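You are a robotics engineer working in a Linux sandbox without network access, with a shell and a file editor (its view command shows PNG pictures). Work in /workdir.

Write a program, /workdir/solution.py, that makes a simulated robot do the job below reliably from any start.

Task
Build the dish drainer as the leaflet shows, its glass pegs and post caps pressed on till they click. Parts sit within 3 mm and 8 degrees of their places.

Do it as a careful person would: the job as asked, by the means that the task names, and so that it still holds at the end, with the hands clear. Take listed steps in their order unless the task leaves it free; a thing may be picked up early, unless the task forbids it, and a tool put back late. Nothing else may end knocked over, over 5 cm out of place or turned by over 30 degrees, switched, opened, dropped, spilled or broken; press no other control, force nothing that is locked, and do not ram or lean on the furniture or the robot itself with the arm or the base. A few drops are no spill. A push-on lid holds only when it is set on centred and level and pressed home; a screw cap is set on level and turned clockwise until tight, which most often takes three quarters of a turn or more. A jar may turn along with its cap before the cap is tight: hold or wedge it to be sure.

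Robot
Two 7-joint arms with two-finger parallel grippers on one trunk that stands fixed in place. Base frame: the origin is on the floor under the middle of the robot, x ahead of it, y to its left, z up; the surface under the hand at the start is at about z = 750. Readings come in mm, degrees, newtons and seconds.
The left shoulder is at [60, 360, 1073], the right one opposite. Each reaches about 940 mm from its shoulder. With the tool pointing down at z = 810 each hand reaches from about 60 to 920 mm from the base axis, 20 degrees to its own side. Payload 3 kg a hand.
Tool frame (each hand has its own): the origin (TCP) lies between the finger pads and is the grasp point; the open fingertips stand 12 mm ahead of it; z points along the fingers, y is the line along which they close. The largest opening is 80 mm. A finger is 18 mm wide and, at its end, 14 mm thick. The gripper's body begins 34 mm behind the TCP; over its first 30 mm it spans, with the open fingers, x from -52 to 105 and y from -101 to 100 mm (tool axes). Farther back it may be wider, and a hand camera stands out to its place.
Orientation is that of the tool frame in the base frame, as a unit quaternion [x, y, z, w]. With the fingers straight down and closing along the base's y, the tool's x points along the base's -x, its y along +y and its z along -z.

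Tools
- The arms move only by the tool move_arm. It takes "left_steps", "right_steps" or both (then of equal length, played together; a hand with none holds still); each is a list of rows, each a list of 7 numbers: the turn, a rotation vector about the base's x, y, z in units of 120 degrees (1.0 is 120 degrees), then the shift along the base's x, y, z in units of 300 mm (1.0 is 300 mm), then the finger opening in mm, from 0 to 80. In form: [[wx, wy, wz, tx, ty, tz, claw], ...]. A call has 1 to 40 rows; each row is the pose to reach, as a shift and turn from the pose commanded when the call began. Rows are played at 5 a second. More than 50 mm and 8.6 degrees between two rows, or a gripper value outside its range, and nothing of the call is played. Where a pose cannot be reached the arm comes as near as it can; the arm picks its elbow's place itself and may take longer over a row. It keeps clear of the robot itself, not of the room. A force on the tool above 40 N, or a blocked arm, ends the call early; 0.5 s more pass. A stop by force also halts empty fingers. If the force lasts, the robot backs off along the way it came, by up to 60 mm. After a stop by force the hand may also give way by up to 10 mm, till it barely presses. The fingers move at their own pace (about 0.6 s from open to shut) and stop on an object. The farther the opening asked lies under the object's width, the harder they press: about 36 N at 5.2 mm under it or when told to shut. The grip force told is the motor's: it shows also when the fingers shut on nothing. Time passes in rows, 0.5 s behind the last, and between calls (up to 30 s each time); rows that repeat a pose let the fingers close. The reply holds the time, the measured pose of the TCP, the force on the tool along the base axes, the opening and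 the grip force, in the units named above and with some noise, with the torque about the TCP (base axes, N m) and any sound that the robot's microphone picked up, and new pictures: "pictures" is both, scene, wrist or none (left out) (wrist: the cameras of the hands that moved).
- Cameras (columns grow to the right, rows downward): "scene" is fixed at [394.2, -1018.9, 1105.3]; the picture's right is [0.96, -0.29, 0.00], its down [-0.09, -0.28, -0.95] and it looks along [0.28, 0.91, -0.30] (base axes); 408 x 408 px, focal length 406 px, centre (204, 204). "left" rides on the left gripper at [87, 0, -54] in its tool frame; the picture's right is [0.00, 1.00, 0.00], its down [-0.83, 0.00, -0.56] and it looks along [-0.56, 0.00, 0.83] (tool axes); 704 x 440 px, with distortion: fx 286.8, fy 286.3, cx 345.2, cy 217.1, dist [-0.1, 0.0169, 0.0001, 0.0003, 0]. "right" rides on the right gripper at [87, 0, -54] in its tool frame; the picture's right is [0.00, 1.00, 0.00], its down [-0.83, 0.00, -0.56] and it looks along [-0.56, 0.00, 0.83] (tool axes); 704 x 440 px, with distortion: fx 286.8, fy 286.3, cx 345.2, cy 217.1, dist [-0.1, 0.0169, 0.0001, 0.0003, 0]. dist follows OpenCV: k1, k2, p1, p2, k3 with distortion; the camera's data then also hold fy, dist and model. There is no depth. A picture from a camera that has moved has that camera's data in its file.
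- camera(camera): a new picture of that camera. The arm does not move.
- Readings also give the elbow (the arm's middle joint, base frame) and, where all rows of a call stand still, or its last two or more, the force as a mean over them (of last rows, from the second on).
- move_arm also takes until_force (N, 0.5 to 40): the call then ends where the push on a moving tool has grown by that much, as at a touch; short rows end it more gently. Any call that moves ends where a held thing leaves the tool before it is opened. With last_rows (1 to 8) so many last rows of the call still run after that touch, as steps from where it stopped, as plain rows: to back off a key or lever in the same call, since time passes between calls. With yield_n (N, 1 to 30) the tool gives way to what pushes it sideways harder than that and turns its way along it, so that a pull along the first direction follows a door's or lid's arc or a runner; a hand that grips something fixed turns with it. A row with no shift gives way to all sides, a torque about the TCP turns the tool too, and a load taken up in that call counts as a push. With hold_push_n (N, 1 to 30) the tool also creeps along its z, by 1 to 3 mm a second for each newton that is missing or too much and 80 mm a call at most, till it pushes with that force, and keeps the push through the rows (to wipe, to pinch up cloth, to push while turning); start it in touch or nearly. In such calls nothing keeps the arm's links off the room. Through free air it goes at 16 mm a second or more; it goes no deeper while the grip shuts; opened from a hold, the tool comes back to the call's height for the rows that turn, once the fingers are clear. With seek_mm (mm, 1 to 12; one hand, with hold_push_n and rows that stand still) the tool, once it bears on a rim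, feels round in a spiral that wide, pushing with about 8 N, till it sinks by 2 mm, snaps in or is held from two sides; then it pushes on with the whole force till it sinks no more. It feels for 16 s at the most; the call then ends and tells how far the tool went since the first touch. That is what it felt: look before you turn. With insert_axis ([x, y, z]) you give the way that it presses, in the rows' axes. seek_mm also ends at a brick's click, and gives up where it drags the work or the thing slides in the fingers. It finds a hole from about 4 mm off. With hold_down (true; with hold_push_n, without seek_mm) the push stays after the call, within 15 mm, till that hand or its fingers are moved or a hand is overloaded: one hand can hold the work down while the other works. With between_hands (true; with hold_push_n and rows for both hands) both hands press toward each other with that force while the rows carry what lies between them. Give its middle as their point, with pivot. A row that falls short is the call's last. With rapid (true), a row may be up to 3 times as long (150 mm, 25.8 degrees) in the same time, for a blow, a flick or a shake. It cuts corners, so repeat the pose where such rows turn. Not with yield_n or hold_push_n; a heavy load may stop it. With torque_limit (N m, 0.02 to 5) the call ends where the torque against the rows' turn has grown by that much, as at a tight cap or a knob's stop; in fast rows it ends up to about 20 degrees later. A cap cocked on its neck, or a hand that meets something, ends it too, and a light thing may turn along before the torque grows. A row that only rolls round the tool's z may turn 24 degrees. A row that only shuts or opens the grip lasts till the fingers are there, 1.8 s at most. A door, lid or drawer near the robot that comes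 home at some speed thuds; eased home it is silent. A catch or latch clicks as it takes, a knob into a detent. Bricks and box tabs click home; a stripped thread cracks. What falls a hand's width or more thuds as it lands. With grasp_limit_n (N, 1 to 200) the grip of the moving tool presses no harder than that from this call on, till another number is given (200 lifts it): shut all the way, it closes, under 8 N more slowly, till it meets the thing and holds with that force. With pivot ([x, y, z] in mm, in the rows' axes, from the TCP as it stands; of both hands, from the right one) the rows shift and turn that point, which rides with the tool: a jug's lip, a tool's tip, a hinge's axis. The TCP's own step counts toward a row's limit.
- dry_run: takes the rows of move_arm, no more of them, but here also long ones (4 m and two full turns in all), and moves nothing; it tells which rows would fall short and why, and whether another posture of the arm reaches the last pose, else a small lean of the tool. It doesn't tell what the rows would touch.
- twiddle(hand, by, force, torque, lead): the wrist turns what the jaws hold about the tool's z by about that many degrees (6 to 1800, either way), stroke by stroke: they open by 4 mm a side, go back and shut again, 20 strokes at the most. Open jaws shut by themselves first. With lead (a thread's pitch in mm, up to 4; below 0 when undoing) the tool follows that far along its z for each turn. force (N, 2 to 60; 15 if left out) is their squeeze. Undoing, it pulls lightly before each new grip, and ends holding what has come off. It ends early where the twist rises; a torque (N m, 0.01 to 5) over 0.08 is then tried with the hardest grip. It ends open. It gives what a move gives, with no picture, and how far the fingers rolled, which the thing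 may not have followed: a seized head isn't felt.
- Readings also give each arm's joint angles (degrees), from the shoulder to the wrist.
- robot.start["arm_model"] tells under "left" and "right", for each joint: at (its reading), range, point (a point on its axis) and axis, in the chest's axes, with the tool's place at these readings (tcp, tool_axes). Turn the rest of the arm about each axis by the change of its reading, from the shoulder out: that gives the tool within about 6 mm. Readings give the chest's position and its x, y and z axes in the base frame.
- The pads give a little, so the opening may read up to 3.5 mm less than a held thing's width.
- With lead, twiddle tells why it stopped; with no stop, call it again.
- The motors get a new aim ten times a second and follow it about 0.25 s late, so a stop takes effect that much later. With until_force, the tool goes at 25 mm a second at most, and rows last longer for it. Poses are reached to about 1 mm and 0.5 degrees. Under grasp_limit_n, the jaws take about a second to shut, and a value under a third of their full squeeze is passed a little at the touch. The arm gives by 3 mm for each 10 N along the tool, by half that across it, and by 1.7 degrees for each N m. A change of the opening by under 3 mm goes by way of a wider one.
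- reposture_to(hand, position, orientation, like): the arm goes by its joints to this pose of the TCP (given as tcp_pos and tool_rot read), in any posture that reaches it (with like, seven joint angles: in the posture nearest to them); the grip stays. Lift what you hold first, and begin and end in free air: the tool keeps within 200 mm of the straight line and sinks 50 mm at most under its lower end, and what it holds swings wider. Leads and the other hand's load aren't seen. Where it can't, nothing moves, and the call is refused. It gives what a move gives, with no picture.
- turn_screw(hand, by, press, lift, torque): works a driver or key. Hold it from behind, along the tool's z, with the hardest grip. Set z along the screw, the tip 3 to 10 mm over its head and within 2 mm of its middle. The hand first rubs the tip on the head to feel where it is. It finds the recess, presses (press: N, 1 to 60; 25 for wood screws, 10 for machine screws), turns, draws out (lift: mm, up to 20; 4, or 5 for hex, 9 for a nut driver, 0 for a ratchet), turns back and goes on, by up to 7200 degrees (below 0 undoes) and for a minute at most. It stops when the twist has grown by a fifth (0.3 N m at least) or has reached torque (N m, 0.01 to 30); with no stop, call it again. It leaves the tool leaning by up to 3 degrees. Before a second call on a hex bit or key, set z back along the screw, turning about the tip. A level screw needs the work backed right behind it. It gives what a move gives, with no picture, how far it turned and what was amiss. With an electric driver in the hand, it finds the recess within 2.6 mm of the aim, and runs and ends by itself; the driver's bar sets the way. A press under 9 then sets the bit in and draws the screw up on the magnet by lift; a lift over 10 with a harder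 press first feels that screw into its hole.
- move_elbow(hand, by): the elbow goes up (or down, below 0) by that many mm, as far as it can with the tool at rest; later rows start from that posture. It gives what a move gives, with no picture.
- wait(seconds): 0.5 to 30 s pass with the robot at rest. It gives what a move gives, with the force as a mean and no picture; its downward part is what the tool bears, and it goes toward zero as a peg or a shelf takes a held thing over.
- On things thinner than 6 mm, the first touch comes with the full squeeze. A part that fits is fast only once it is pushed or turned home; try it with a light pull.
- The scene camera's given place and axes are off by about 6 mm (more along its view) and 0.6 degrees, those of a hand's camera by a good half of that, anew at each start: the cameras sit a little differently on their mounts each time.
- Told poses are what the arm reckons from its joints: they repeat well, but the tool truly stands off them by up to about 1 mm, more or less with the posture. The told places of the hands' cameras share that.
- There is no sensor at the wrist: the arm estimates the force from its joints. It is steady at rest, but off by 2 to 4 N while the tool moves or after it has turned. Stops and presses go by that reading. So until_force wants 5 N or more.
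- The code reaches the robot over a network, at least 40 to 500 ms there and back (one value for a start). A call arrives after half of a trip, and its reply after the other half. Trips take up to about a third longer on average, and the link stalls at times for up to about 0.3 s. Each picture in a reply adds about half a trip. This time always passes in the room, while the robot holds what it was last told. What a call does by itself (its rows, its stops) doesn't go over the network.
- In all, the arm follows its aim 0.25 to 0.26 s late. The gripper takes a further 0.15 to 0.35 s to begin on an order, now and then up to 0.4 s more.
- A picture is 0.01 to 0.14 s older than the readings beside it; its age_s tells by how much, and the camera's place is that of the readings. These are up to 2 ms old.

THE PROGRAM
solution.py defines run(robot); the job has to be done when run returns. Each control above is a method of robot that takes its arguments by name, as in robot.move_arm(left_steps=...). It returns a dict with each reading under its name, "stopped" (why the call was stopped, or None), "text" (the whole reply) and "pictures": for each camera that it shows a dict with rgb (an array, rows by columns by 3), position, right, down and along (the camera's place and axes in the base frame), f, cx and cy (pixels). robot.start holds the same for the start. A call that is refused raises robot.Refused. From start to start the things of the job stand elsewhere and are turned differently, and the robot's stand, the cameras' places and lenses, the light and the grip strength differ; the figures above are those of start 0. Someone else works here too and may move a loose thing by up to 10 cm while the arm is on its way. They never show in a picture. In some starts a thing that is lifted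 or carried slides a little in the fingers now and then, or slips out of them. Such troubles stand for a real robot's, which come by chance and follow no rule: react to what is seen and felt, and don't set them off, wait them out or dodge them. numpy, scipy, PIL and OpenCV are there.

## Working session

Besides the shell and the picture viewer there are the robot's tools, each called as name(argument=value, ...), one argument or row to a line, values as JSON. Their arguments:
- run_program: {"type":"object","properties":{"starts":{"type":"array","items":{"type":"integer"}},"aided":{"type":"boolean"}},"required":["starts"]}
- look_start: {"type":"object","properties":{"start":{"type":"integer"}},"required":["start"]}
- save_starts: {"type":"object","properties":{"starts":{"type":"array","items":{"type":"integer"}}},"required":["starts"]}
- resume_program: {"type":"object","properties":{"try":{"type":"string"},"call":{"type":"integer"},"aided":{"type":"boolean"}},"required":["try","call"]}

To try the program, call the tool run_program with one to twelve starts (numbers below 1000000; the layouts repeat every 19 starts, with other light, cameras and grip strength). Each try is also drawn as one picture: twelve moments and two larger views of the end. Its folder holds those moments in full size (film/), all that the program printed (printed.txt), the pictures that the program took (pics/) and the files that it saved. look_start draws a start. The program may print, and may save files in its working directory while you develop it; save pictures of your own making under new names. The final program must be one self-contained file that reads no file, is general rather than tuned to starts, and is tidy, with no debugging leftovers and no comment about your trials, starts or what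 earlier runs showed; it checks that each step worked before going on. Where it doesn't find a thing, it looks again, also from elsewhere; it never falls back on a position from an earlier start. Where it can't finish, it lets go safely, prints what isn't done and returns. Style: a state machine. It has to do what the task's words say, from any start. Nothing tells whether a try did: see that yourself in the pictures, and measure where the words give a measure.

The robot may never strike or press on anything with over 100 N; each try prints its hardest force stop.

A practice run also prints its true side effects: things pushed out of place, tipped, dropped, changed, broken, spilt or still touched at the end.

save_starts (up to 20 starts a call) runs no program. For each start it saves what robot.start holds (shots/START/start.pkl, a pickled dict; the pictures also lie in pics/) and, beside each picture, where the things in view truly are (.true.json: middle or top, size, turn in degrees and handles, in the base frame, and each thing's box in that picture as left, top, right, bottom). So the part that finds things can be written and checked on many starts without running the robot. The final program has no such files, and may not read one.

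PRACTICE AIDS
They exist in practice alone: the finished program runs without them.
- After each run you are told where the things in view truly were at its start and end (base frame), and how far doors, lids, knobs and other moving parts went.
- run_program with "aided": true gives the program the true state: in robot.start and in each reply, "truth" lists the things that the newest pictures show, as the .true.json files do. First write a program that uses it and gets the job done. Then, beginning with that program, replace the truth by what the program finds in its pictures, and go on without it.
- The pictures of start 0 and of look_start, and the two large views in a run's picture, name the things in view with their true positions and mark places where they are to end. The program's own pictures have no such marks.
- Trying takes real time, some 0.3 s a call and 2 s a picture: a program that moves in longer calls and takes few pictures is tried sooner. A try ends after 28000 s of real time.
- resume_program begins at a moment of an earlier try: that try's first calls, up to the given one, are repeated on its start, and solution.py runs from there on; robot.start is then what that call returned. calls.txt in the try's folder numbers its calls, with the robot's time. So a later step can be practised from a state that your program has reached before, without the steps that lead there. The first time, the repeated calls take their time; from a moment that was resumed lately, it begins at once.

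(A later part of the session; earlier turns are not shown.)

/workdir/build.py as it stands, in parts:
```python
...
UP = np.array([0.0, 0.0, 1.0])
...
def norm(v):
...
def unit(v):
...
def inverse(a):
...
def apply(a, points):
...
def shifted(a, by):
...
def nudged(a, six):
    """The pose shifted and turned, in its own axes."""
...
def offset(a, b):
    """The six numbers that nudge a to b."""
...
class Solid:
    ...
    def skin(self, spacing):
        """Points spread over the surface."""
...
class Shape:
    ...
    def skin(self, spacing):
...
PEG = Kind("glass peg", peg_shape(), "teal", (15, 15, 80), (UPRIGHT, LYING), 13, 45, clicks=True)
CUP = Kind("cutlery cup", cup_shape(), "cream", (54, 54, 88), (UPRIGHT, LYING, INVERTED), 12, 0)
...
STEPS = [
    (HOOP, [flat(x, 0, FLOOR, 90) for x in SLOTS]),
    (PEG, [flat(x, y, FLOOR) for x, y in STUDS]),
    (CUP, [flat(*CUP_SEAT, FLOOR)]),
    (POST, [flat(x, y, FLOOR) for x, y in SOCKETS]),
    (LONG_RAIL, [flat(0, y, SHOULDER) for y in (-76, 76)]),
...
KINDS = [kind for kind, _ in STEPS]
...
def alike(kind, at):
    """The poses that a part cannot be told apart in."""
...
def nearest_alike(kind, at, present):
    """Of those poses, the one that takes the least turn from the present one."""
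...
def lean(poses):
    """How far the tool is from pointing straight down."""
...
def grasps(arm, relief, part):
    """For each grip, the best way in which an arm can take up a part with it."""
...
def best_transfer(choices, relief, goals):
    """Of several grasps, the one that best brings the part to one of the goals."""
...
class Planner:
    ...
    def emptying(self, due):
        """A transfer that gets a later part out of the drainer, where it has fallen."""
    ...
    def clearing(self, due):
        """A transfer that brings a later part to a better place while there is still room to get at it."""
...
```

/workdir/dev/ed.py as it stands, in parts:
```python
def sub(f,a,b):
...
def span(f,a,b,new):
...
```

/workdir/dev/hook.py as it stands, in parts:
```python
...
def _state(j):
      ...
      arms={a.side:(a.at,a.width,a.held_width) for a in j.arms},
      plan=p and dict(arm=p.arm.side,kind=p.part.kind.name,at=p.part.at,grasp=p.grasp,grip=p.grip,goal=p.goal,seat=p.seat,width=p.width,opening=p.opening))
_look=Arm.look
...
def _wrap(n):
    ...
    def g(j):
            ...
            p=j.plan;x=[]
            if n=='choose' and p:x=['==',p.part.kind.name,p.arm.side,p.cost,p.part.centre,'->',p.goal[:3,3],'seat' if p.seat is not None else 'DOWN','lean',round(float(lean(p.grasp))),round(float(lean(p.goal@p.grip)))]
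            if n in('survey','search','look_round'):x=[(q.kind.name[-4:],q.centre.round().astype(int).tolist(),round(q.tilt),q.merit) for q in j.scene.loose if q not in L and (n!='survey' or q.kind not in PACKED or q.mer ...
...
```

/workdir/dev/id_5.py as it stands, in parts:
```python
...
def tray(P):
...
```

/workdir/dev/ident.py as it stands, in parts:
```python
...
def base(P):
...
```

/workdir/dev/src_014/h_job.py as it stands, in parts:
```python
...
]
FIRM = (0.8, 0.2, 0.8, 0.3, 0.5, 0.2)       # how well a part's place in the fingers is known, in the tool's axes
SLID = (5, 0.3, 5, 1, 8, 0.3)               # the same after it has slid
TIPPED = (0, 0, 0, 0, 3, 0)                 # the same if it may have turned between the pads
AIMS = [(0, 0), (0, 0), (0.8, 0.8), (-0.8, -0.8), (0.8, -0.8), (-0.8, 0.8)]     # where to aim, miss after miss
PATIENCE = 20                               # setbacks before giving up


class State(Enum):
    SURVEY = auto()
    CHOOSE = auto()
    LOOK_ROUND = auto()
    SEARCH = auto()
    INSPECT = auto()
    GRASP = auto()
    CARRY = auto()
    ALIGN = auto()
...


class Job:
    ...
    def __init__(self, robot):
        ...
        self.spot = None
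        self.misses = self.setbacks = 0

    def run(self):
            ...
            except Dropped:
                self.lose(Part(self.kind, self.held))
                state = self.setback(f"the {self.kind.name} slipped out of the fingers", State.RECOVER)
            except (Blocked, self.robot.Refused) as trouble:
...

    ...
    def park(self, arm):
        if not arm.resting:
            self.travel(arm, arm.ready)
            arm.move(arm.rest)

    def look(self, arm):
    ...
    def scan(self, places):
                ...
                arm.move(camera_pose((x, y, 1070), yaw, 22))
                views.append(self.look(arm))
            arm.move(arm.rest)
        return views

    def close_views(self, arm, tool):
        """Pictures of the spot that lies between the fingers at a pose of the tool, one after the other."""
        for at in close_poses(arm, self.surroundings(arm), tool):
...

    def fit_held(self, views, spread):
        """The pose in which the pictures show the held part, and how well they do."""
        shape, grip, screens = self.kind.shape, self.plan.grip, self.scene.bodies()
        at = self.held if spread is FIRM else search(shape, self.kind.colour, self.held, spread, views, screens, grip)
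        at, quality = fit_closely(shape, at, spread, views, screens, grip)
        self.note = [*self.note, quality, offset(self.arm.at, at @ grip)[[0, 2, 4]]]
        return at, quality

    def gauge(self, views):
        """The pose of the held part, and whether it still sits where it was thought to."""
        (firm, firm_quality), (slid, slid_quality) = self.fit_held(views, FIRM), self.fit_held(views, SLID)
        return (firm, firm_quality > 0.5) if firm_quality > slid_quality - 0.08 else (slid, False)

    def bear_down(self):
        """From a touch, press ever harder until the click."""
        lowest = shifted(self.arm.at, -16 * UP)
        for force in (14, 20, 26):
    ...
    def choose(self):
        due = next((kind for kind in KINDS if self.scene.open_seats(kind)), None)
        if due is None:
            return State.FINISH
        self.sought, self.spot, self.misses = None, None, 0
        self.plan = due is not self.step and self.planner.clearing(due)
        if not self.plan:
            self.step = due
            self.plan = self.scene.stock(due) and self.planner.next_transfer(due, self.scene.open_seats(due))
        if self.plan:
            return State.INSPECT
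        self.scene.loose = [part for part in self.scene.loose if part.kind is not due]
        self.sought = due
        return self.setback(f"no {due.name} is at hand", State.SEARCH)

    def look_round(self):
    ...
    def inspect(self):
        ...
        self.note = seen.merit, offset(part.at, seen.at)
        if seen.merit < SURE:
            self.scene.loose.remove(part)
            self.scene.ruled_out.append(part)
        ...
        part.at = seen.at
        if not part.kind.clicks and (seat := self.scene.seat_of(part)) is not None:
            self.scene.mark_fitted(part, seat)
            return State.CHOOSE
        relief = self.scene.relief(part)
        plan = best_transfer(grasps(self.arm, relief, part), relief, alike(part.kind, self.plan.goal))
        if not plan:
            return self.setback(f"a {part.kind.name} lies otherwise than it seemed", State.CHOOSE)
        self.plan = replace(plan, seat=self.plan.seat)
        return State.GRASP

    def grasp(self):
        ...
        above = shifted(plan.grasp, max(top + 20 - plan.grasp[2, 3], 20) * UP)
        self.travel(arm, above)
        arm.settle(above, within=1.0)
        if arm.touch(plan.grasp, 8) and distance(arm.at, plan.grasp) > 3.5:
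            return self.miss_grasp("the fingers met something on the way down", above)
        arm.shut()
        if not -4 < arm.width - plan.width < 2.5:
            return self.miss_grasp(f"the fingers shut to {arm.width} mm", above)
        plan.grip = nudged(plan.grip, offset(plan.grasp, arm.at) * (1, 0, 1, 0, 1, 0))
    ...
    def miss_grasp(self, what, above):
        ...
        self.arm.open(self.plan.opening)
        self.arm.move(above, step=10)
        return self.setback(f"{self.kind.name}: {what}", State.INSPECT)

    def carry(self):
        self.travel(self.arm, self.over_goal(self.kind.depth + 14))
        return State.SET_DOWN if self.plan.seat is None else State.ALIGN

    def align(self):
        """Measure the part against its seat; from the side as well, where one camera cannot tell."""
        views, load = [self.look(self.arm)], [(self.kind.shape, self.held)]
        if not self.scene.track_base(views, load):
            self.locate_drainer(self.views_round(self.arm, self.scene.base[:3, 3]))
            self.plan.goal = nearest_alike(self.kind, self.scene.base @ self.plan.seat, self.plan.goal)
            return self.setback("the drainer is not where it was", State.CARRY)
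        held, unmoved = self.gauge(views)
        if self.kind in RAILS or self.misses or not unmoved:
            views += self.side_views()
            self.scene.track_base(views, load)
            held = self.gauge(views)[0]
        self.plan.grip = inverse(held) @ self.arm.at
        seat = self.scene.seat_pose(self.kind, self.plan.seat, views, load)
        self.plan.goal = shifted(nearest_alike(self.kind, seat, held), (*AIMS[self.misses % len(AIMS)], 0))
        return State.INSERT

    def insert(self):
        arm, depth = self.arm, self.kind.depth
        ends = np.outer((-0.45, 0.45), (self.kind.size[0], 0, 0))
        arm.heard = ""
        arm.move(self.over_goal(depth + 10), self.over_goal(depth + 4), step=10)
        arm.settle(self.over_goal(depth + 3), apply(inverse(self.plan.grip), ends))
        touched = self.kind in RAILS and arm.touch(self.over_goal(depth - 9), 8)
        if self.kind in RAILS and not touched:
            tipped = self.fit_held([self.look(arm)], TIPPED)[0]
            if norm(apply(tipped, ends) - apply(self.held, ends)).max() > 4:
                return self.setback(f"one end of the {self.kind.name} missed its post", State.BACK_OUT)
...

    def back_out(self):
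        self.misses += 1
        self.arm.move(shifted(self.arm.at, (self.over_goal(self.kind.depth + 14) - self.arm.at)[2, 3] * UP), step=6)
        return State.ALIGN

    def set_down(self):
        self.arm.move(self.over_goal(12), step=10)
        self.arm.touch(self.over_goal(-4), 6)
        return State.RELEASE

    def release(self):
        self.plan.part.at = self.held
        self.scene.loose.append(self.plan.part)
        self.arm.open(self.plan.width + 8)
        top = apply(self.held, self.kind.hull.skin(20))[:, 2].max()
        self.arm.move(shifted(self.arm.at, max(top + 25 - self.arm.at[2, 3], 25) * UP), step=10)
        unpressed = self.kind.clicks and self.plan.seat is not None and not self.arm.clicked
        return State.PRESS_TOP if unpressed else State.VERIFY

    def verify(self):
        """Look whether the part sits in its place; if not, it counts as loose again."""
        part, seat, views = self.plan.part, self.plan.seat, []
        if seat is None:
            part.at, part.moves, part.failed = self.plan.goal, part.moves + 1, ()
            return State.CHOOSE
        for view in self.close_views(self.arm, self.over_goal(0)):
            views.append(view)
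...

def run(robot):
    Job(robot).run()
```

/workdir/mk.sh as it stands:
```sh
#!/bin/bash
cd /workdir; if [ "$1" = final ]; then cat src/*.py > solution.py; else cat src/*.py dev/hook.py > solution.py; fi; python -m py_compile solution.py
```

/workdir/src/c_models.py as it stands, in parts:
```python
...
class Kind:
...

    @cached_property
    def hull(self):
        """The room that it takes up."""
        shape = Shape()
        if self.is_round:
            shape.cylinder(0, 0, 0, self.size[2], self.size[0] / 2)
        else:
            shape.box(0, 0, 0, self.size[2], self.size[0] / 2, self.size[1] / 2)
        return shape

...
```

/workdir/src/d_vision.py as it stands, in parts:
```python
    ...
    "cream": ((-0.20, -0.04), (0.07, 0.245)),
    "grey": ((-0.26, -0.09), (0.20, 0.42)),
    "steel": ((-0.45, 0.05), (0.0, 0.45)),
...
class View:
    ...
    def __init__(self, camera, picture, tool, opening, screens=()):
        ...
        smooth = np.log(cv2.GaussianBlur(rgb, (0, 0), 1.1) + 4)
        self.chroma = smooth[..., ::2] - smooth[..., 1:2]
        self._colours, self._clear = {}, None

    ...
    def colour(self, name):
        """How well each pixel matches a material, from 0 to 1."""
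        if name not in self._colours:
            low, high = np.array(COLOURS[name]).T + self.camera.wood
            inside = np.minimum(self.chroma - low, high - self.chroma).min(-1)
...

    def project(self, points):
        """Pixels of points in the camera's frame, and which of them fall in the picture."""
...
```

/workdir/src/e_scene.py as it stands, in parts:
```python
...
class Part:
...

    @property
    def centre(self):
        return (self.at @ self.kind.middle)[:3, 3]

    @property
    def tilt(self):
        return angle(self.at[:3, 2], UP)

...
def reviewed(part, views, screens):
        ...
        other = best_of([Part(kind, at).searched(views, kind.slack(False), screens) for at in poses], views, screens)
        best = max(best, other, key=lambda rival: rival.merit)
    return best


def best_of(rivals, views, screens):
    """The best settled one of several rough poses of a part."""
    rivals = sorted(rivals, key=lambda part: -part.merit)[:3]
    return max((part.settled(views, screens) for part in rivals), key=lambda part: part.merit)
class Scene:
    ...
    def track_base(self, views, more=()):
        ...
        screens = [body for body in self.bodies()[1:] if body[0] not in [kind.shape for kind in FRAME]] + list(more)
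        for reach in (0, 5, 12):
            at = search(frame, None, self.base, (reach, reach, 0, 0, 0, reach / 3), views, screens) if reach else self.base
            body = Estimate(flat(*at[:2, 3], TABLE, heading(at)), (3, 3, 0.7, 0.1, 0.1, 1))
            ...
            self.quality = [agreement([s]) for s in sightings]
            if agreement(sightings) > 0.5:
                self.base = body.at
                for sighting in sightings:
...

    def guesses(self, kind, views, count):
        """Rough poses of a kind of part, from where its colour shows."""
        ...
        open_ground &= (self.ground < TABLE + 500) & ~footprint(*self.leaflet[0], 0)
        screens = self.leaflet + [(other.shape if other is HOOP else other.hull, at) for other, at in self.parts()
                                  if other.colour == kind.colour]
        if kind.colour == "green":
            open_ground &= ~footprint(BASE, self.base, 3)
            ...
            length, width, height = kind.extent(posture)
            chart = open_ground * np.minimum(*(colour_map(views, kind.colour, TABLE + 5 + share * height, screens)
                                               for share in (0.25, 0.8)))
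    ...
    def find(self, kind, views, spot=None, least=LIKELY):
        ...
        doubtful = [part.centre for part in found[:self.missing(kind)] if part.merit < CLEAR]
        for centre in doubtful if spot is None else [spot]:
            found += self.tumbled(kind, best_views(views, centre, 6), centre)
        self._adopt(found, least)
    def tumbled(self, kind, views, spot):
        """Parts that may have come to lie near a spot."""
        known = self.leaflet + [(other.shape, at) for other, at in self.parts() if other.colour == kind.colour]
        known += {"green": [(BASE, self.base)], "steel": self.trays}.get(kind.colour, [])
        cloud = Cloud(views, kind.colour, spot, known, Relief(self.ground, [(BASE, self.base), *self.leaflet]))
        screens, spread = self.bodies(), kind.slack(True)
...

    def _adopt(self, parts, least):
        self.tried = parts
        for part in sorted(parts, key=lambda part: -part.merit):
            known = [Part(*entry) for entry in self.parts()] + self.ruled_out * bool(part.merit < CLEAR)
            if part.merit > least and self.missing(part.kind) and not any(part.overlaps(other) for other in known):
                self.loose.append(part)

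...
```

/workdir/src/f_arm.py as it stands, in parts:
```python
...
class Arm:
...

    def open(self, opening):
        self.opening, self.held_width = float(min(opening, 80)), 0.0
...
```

View /workdir/view/a.png

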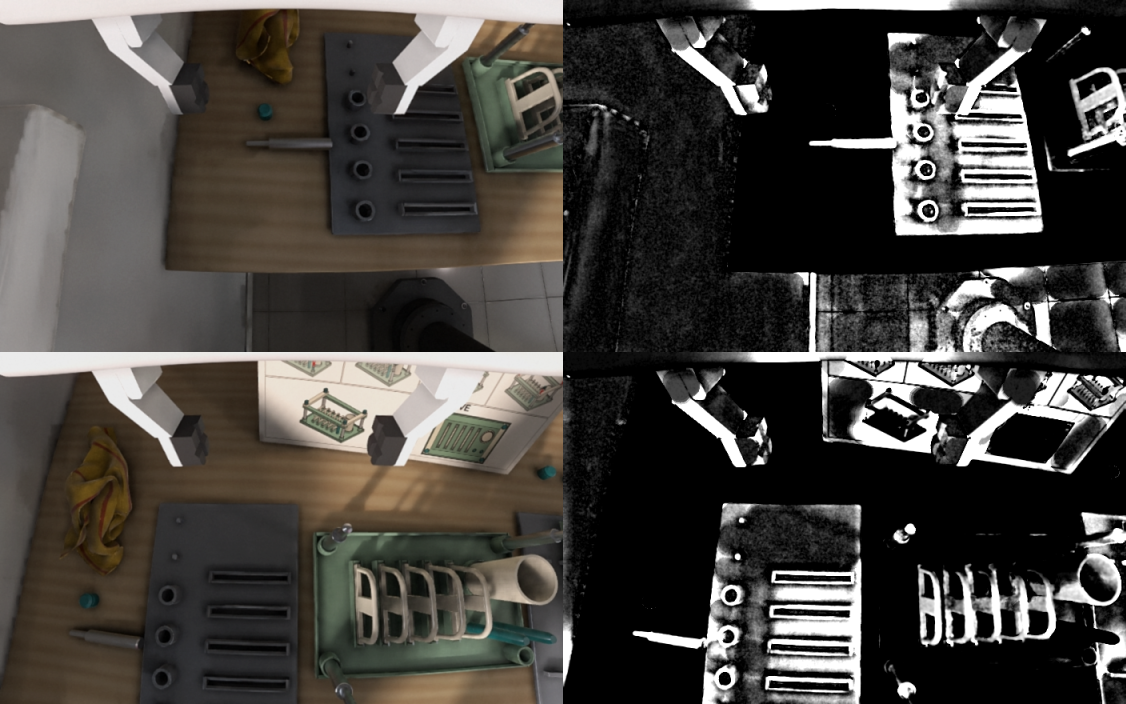

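```bash
cd /workdir/dev && export OMP_NUM_THREADS=1 && cat /tmp/drops.txt | cut -c1-150; cat > t.py <<'E'
from ed import *
V='src/d_vision.py';S='src/e_scene.py';J='src/h_job.py';A='src/f_arm.py';C='src/c_models.py'
sub(V,'''        self.chroma = smooth[..., ::2] - smooth[..., 1:2]
''','''        self.chroma, self.light = smooth[..., ::2] - smooth[..., 1:2], smooth[..., 1]
''')
sub(V,'''        if name not in self._colours:
''','''        if name == "shine":
            return self.shine
        if name not in self._colours:
''')
sub(V,'''    def project(self, points):''','''    @cached_property
    def shine(self):
        """Steel that mirrors the ceiling: grey, and narrower or brighter than a tray."""
        grey = self.colour("grey")
        wide = cv2.morphologyEx(cv2.medianBlur((255 * grey).astype(np.uint8), 9), cv2.MORPH_OPEN, np.ones((31, 31)))
        gleam = self.light - cv2.medianBlur((40 * self.light).astype(np.uint8), 55) / np.float32(40)
        return grey * np.maximum(cv2.dilate(wide, np.ones((5, 5))) < 100, np.clip(5 * gleam - 0.7, 0, 1))

    def project(self, points):''')
sub(V,'"grey": ((-0.26, -0.09), (0.20, 0.42)),','"grey": ((-0.26, -0.09), (0.20, 0.42)),')
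sub(C,'''    @property
    def middle(self):''','''    @property
    def trace(self):
        """The colour that it is sought by."""
        return "shine" if self.colour == "steel" else self.colour

    @property
    def middle(self):''')
sub(S,'''        screens = self.leaflet + [(other.shape if other is HOOP else other.hull, at) for other, at in self.parts()
                                  if other.colour == kind.colour]
''','''        screens = self.lookalikes(kind)
''')
sub(S,'colour_map(views, kind.colour, TABLE + 5','colour_map(views, kind.trace, TABLE + 5')
sub(S,'''    def guesses(self''','''    def lookalikes(self, kind):
        """The leaflet and the known parts that could pass for this kind by their colour."""
        colours = (kind.colour, "cream") if kind is POST else (kind.colour,)
        return self.leaflet + [(other.shape, at) for other, at in self.parts() if other.colour in colours]

    def guesses(self''')
sub(S,'''        known = self.leaflet + [(other.shape, at) for other, at in self.parts() if other.colour == kind.colour]
        known += {"green": [(BASE, self.base)], "steel": self.trays}.get(kind.colour, [])
        cloud = Cloud(views, kind.colour, spot,''','''        known = self.lookalikes(kind) + [(BASE, self.base)] * (kind.colour == "green")
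        cloud = Cloud(views, kind.trace, spot,''')
sub(S,'''        for centre in doubtful if spot is None else [spot]:
''','''        if spot is not None:
            doubtful = [spot] + [centre for centre in doubtful if norm((centre - spot)[:2]) > 130]
        for centre in doubtful:
''')
sub(S,'''        self.tried = parts
        for part in sorted(parts, key=lambda part: -part.merit):
''','''        self.tried = parts
        relief = self.relief()
        parts = [part for part in parts if relief.depth(apply(part.at, part.kind.hull.skin(5)), [2.5])[0] > -6]
        for part in sorted(parts, key=lambda part: -part.merit):
''')
sub(S,'''        for reach in (0, 5, 12):
''','''        for reach, least in ((0, 0.5), (5, 0.5), (12, 0.5), (0, 0.4)):
''')
sub(S,'if agreement(sightings) > 0.5:\n                self.base = body.at','if agreement(sightings) > least:\n                self.base = body.at')
sub(A,'''    def open(self, opening):''','''    def unwind(self):
        """Many turns the same way round wind up the shoulder; go back to a posture like the first one."""
        if np.abs(self.read("joint angles"))[[0, 2]].max() > 75:
            self._take(self.robot.reposture_to(hand=self.side, position=self.read("tcp_pos"),
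                                               orientation=self.read("tool_rot"),
                                               like=self.robot.start[f"{self.side}_joint angles"]))

    def open(self, opening):''')
sub(J,'''            self.travel(arm, arm.ready)
''','''            self.travel(arm, arm.ready)
            arm.unwind()
''')
sub(J,'''                views.append(self.look(arm))
            arm.move(arm.rest)
''','''                views.append(self.look(arm))
            arm.move(arm.ready)
            arm.raise_elbow()
            arm.unwind()
            arm.move(arm.rest)
''')
span(J,'FIRM = (','class State','''FIRM = (0.8, 0.2, 0.8, 0.3, 0.5, 0.2)       # how well a part's place in the fingers is known, in the tool's axes
SUNK = (1, 0.2, 2, 0.3, 1.5, 0.2)           # the same once it is known to have slid down by about so much
SLID = (5, 0.3, 5, 1, 8, 0.3)               # the same after it has slid any way
TIPPED = (0, 0, 0, 0, 3, 0)                 # the same if it may have turned between the pads
AIMS = [(0, 0), (0, 0), (0.8, 0.8), (-0.8, -0.8)]       # where to aim, miss after miss
HOVER = 24                                  # how high above its mate a part is measured
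PATIENCE = 30                               # setbacks before giving up
MOST_TRANSFERS = 80


''')
sub(J,'''    GRASP = auto()
''','''    DRAG = auto()
    GRASP = auto()
''')
sub(J,'self.misses = self.setbacks = 0','self.misses = self.setbacks = self.transfers = 0')
sub(J,'''                self.lose(Part(self.kind, self.held))
''','''                back = (self.plan.part.at - self.held)[:3, 3]
                self.lose(Part(self.kind, shifted(self.held, min(norm(back), 40) * unit(back))))
''')
span(J,'    def fit_held','    def bear_down','''    def fit_held(self, views, spread):
        """The pose in which the pictures show the held part, sought round about, and how well they show it."""
        shape, grip, screens = self.kind.shape, self.plan.grip, self.scene.bodies()
        at = search(shape, self.kind.colour, self.held, spread, views, screens, grip)
        return fit_closely(shape, at, spread, views, screens, grip)

    def gauge(self, views):
        """The pose of the held part, how well the pictures show it, and whether it has moved in the fingers."""
        starts = [(self.held, FIRM)] + [(shifted(self.held, -way * UP), SUNK) for way in range(3, 31, 3)]
        firm, *moved = [fit_closely(self.kind.shape, at, spread, views, self.scene.bodies(), self.plan.grip)
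                        for at, spread in starts]
        slid = max(*moved, self.fit_held(views, SLID), key=lambda entry: entry[1])
        self.note = [*self.note, firm[1], slid[1], offset(self.arm.at, slid[0] @ self.plan.grip)[[0, 2, 4]]]
        return (*slid, True) if slid[1] > firm[1] + 0.08 / len(views) else (*firm, False)

''')
sub(J,'''        if due is None:
            return State.FINISH
        self.sought, self.spot, self.misses = None, None, 0
        self.plan = due is not self.step and self.planner.clearing(due)
''','''        self.transfers += 1
        if due is None or self.transfers > MOST_TRANSFERS:
            return State.FINISH
        self.sought, self.spot, self.misses = None, None, 0
        self.plan = self.planner.emptying(due) or due is not self.step and self.planner.clearing(due)
''')
sub(J,'''        if not part.kind.clicks and (seat := self.scene.seat_of(part)) is not None:
            self.scene.mark_fitted(part, seat)
            return State.CHOOSE
        relief = self.scene.relief(part)
        plan = best_transfer(grasps(self.arm, relief, part), relief, alike(part.kind, self.plan.goal))
        if not plan:
            return self.setback(f"a {part.kind.name} lies otherwise than it seemed", State.CHOOSE)
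        self.plan = replace(plan, seat=self.plan.seat)
        return State.GRASP
''','''        if self.plan.seat is not None and not part.kind.clicks and (seat := self.scene.seat_of(part)) is not None:
            self.scene.mark_fitted(part, seat)
            return State.CHOOSE
        if not self.plan.width:
            return State.DRAG
        relief = self.scene.relief(part)
        plan = best_transfer(grasps(self.arm, relief, part), relief, alike(part.kind, self.plan.goal))
        if not plan:
            return self.setback(f"a {part.kind.name} lies otherwise than it seemed", State.CHOOSE)
        self.plan = replace(plan, seat=self.plan.seat, topples=self.plan.topples)
        return State.GRASP

    def drag(self):
        """Press the shut fingertips on the part and pull it to where there is room."""
        arm, plan = self.arm, self.plan
        arm.shut()
        self.travel(arm, shifted(plan.grasp, 20 * UP))
        if arm.touch(shifted(plan.grasp, -8 * UP), 6):
            low = shifted(arm.at, -2.5 * UP)
            arm.play(arm.path([arm.at, low, shifted(low, (self.over_goal(0) - plan.grasp)[:3, 3])], 4))
        arm.move(shifted(arm.at, 30 * UP), step=8)
        self.scene.loose.remove(plan.part)
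        self.lose(Part(self.kind, plan.goal))
        return State.LOOK_ROUND
''')
sub(J,'''        self.travel(arm, above)
        arm.settle(above, within=1.0)
''','''        self.travel(arm, above)
        merit = plan.part.fitted([self.look(arm)], (1, 1, 1, 1, 1, 1), self.scene.bodies(plan.part)).merit
        self.note = [merit]
        if merit < 0.35 and not plan.part.failed:
            return self.miss_grasp("it has moved", above)
        arm.settle(above, within=1.0)
''')
sub(J,'''        self.arm.move(above, step=10)
        return self.setback(f"{self.kind.name}: {what}", State.INSPECT)
''','''        self.arm.move(above, step=10)
        return self.setback(f"{self.kind.name}: {what}", State.INSPECT)
''')
sub(J,'''        if seen.merit < SURE:
''','''        if seen.merit < SURE + 0.08 * max(len(part.failed) - 1, 0):
''')
span(J,'    def carry(self)','    def insert','''    def carry(self):
        self.travel(self.arm, self.over_goal(self.kind.depth + HOVER))
        return State.SET_DOWN if self.plan.seat is None else State.ALIGN

    def put_back(self, why):
        """Return the held part to where it was taken, to grasp it anew."""
        self.plan.part.failed += (self.plan.grasp,)
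        self.plan = replace(self.plan, seat=None, goal=self.plan.part.at)
        return self.setback(why, State.CARRY)

    def align(self):
        """Measure the part against its seat; from the side as well, where one camera cannot tell."""
        if self.misses == len(AIMS):
            return self.put_back(f"the {self.kind.name} does not go in")
        views, load = [self.look(self.arm)], [(self.kind.shape, self.held)]
        if not self.scene.track_base(views, load):
            self.locate_drainer(self.views_round(self.arm, self.scene.base[:3, 3]))
            self.plan.goal = nearest_alike(self.kind, self.scene.base @ self.plan.seat, self.plan.goal)
            self.misses += 1
            return self.setback("the drainer is not where it was", State.CARRY)
        held, quality, moved = self.gauge(views)
        if self.kind in RAILS or self.misses or moved or quality < CLEAR or self.plan.part.tilt > 20:
            views += self.side_views()
            self.scene.track_base(views, load)
            held = self.gauge(views)[0]
        self.plan.grip = inverse(held) @ self.arm.at
        seat = self.scene.seat_pose(self.kind, self.plan.seat, views, load)
        self.plan.goal = shifted(nearest_alike(self.kind, seat, held), (*AIMS[self.misses], 0))
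        return State.INSERT

''')
span(J,'    def back_out(self)','        unpressed =','''    def back_out(self):
        self.misses += 1
        self.arm.move(shifted(self.arm.at, (self.kind.depth + HOVER - self.gap) * UP), step=6)
        return State.ALIGN

    def set_down(self):
        views = [self.look(self.arm)]
        held, _, moved = self.gauge(views)
        if moved:
            held = self.gauge(views + self.side_views())[0]
        self.plan.grip = inverse(held) @ self.arm.at
        self.arm.move(self.over_goal(self.kind.depth + 10), step=10)
        self.arm.settle(self.over_goal(self.kind.depth + 5), within=1.0)
        self.arm.touch(self.over_goal(-5), 6, step=3)
        self.note = *self.note, self.gap
        return State.RELEASE

    def release(self):
        arm = self.arm
        self.plan.part.at = self.held
        self.scene.loose.append(self.plan.part)
        arm.open(self.plan.width + 8)
        top = apply(self.held, self.kind.hull.skin(20))[:, 2].max()
        back = nudged(arm.at, (0, 0, -15 * (lean(arm.at) > 35), 0, 0, 0))
        arm.move(back, back, shifted(back, max(top + 25 - back[2, 3], 25) * UP), step=10)
''')
sub(J,'''        if seat is None:
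            part.at, part.moves, part.failed = self.plan.goal, part.moves + 1, ()
            return State.CHOOSE
''','''        if self.plan.topples:
            self.scene.loose.remove(part)
            self.lose(part)
            return State.LOOK_ROUND
        if seat is None:
            part.at, part.moves = self.plan.goal, part.moves + 1
            return State.CHOOSE
''')
E
python t.py && cat > t.py <<'E'
from off import *
R=Run('014_start18')
for ks in (range(58,62),range(72,80)):
    sc=R.scene(58);vs=[R.view(k) for k in ks];t0=time.time();L=list(sc.loose)
    sc.find(POST,vs,np.array([580,474,900.]),SURE)
    print([(p.centre.round().tolist(),round(p.tilt),round(p.merit,2)) for p in sorted(sc.tried,key=lambda p:-p.merit)[:6]],[p.centre for p in sc.loose if p not in L],time.time()-t0)
mont([(255*R.view(k).shine).astype(np.uint8)[::-1,::-1] for k in (59,74)],2,scale=.6)
E
python t.py
```

```text
[([572.0, 583.0, 759.0], 95, np.float64(0.81)), ([572.0, 583.0, 759.0], 95, np.float64(0.8)), ([572.0, 583.0, 760.0], 90, np.float64(0.78)), ([703.0, -39.0, 751.0], 90, np.float64(0.67)), ([569.0, 566.0, 766.0], 101, np.float64(0.64)), ([572.0, 581.0, 758.0], 75, np.float64(0.62))] [array([571.63, 583.24, 758.54])] 9.099086046218872
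[([572.0, 586.0, 758.0], 97, np.float64(0.79)), ([571.0, 568.0, 761.0], 95, np.float64(0.71)), ([571.0, 562.0, 761.0], 95, np.float64(0.69)), ([570.0, 574.0, 756.0], 69, np.float64(0.66)), ([571.0, 587.0, 759.0], 85, np.float64(0.66)), ([570.0, 578.0, 756.0], 72, np.float64(0.63))] [array([571.53, 585.9 , 758.12])] 10.235943794250488
```

View /workdir/view/a.png

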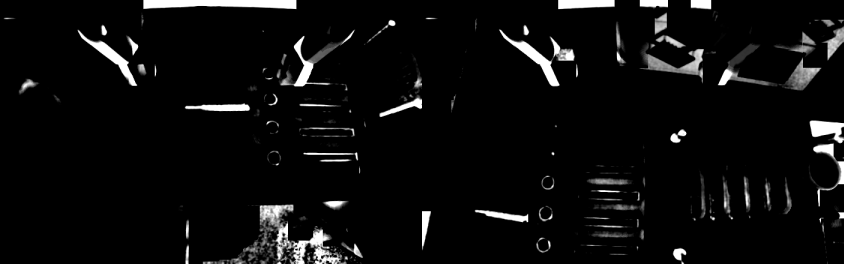

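```bash
cd /workdir/dev && export OMP_NUM_THREADS=1 && cat > t.py <<'E'
from ed import *
S='src/e_scene.py';J='src/h_job.py';H='dev/hook.py'
sub(S,'''        relief = self.relief()
        parts = [part for part in parts if relief.depth(apply(part.at, part.kind.hull.skin(5)), [2.5])[0] > -6]
        for part in sorted(parts, key=lambda part: -part.merit):
            known = [Part(*entry) for entry in self.parts()] + self.ruled_out * bool(part.merit < CLEAR)
''','''        floor, relief = Relief(0 * self.ground + TABLE, [(BASE, self.base)]), self.relief()
        for part in sorted(parts, key=lambda part: -part.merit):
            afloat = relief.depth(apply(part.at, part.kind.hull.skin(5)), [2.5])[0] < -6
            if afloat or floor.height(part.centre, [0])[0] > part.centre[2] - min(part.kind.size) / 2 + 5:
                continue
            known = [Part(*entry) for entry in self.parts()] + self.ruled_out * bool(part.merit < CLEAR)
''')
sub(S,'''    def _adopt(self, parts, least):
''','''    def _adopt(self, parts, least):
        """Take on the best of the parts that are neither afloat, nor sunk, nor in the place of another."""
''')
sub(S,'''        best = max(best, other, key=lambda rival: rival.merit)
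    return best
''','''        best = max(best, other, key=lambda rival: rival.merit)
    if kind in (POST, PEG) and best.tilt > 20:
        poses = [nudged(best.at @ kind.middle, (0, 0, along, flip, 0, 0)) @ inverse(kind.middle)
                 for along in range(-36, 37, 6) for flip in (0, 180)]
        best = max((Part(kind, at).fitted(views, spread, screens) for at in poses), key=lambda rival: rival.merit)
    return best
''')
sub(J,'''        if self.plan:
            return State.INSPECT
        self.scene.loose = [part for part in self.scene.loose if part.kind is not due]
        self.sought = due
        return self.setback(f"no {due.name} is at hand", State.SEARCH)
''','''        self.dead_ends = 0 if self.plan else self.dead_ends + 1
        if self.plan:
            return State.INSPECT
        self.scene.loose = [part for part in self.scene.loose if part.kind is not due]
        self.sought = due
        return self.setback(f"no {due.name} is at hand", State.SEARCH if self.dead_ends <= SEARCHES else State.FINISH)
''')
sub(J,'self.setbacks = self.transfers = 0','self.setbacks = self.transfers = self.dead_ends = 0')
sub(J,'MOST_TRANSFERS = 80\n','MOST_TRANSFERS = 80\nSEARCHES = 3                                # how often in a row the table is searched for a part to go on with\n')
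sub(H,'def run(robot):\n    j=Job(robot);_J.append(j)\n','''INJECT={}
def _inject(j):
    global SEARCHES,MOST_TRANSFERS
    SEARCHES=1
    rng=np.random.default_rng(int(abs(sum(j.robot.start['left_tcp_pos'])+np.asarray(j.robot.start['pictures']['left']['rgb']).sum())))
    todo={k:int(rng.integers(len(s)))+1 for k,s in STEPS if rng.random()<INJECT.get(k.name.split()[0 if k in RAILS else 1],0)}
    _log('INJECT',[(k.name,n) for k,n in todo.items()]);skipped=[];carry,finish,seats=Job.carry,Job.finish,Scene.open_seats
    Scene.open_seats=lambda s,k:[] if k in skipped else seats(s,k)
    def carry2(j):
        if j.plan.seat is None or todo.get(j.kind)!=len(j.scene.open_seats(j.kind)):return carry(j)
        del todo[j.kind];a=j.arm;j.now='inject';path=a.path([a.at,*j.route(a,j.over_goal(j.kind.depth+HOVER))],30)
        a.play(path[:int(rng.integers(3,len(path)))]);_log('SAID INJECTED',j.kind.name,j.held[:3,3]);a.open(a.width+6);a.play([a.at]*4);raise Dropped
    def finish2(j):
        due=next((k for k in KINDS if j.scene.open_seats(k)),None)
        if due not in(HOOP,PEG,CUP) or j.plan and j.arm.held_width:return finish(j)
        _log('SAID SKIPPED',due.name);skipped.append(due);j.setbacks=j.dead_ends=j.transfers=0;return State.CHOOSE
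    Job.carry,Job.finish=carry2,finish2
def run(robot):
    j=Job(robot);_J.append(j)
    if INJECT:_inject(j)
''')
sub(H,"'seat' if p.seat is not None else 'DOWN'","'tilt',round(p.part.tilt),'seat' if p.seat is not None else 'TOPPLE' if p.topples else 'DOWN%d'%Part(p.part.kind,p.goal).tilt if p.width else 'DRAG'")
sub(H,"seat=p.seat,","seat=p.seat,topples=p.topples,")
E
python t.py; sleep 200; cat /tmp/drops.txt | cut -c1-150
```

```text
(no output)
```

```bash
cd /workdir && sed -i 's/^INJECT=.*/INJECT=dict(hoop=.8,peg=.5,cup=.25,post=.5,long=.3,short=.3,cap=.6)/' dev/hook.py && ./mk.sh && cp -r src dev/src_015; sleep 120; cat /tmp/drops.txt | cut -c1-150; ps aux | grep drops | head -3 | cut -c1-120
```

```text
cutlery cup 10 / 10 steps 2.0 tmax 25
    cup0 U [704, -100] h10 ob-61: r0/0>0 1s
    cup1 L [851, 310] h-0 ob77: l0/25>25[dragL] l8/1>1[L] l7/60>30 9s
    cup2 U [603, 90] h10 ob-61: l0/0>0 0s
    cup3 U [718, 212] h18 ob23: l0/2>0 0s
    cup4 I [695, 200] h18 ob26: l10/46>47[L] l2/45>45[U] l0/0>0 24s
    cup5 I [626, 22] h18 ob-29: l10/58>32[L] l9/45>45 18s
    cup6 L [799, 360] h8 ob82: l7/1>14[L] l8/45>45 8s
    cup7 I [678, -20] h18 ob13: r9/60>31[L] r3/31>60[U] r0/1>0 25s
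    cup8 I [556, 18] h18 ob-2: r9/60>32[L] r5/60>30 19s
    cup9 L [848, 385] h8 ob98: l8/0>16[L] l9/45>45 11s
long rail 10 / 10 steps 2.1 tmax 8
   rail0 L [622, -330] h28 ob177: r5/16>45[TU] r3/1>0 4s
   rail1 U [531, -192] h8 ob42: r2/2>0 0s
   rail2 L [527, 170] h73 ob8: r2/29>45[TU] r0/1>0 3s
   rail3 L [632, 75] h81 ob-78: r2/0>47[TU] ~railr r0/0>0 3s
   rail4 U [716, 100] h82 ob-9: l1/1>0 0s
   rail5 L [586, 54] h82 ob-89: r3/2>47[TU] ~railr r1/1>0 4s
   rail6 L [603, 229] h29 ob22: l5/31>52[TU] r1/0>0 3s
   rail7 L [652, -193] h28 ob87: r8/16>47[TU] r5/1>0 8s
   rail8 L [604, 0] h82 ob-2: r6/30>60[TU] ~raill r3/1>0 7s
   rail9 L [665, -184] h82 ob40: r6/30>47[TU] r3/15>15 4s
short rail 9 / 10 steps 1.5 tmax 8
   rail0 L [646, 279] h82 ob-18: l2/30>47[TU] ~railr l0/1>0 2s
   rail1 L [488, -176] h8 ob74: r2/29>47[TU] r0/0>0 1s
   rail2 U [354, 8] h0 ob77: l2/15>15 0s
   rail3 U [522, -285] h18 ob208: r0/0>0 0s
   rail4 L [493, -260] h18 ob159: r2/30>47[TU] r0/0>0 1s
   rail5 L [684, -116] h18 ob110: r2/14>47[TU] r0/1>0 1s
   rail6 L [838, -90] h3 ob19: NONE 8s
   rail7 U [629, -88] h10 ob85: l1/1>0 0s
   rail8 U [533, -273] h18 ob121: r0/0>0 0s
   rail9 U [581, -175] h27 ob217: l1/0>0 0s
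post cap 6 / 10 steps 3.2 tmax 125
    cap0 U [624, 41] h0 ob12: ~ capr[U] ~ capr ~ capl NONE 66s
    cap1 U [824, -196] h22 ob38: NONE 12s
    cap2 U [805, -238] h8 ob245: ~ capl ~ capr r1/0>0 23s
    cap3 I [713, -122] h18 ob69: r14/30>60[L] r6/45>45 49s
    cap4 U [457, -83] h8 ob94: l1/0>0 1s
    cap5 L [774, -222] h8 ob132: r7/0>14[L] l6/45>45 32s
    cap6 L [485, -214] h8 ob112: r7/0>1[L] ~ capr r5/45>45 14s
    cap7 U [594, -473] h0 ob301: ~ capr r0/0>0 2s
    cap8 L [714, -15] h18 ob8: ~ capr[L] ~raill ~raill ~ capr ~raill ~raill ~ capr NONE 125s
    cap9 I [622, -97] h10 ob-48: ~ capr[dragL] ~ capr[L] ~ capr ~ capr ~ capr NONE 47s
agent     5289  0.0  0.0   4320  2664 ?        S    01:32   0:00 grep drops
```

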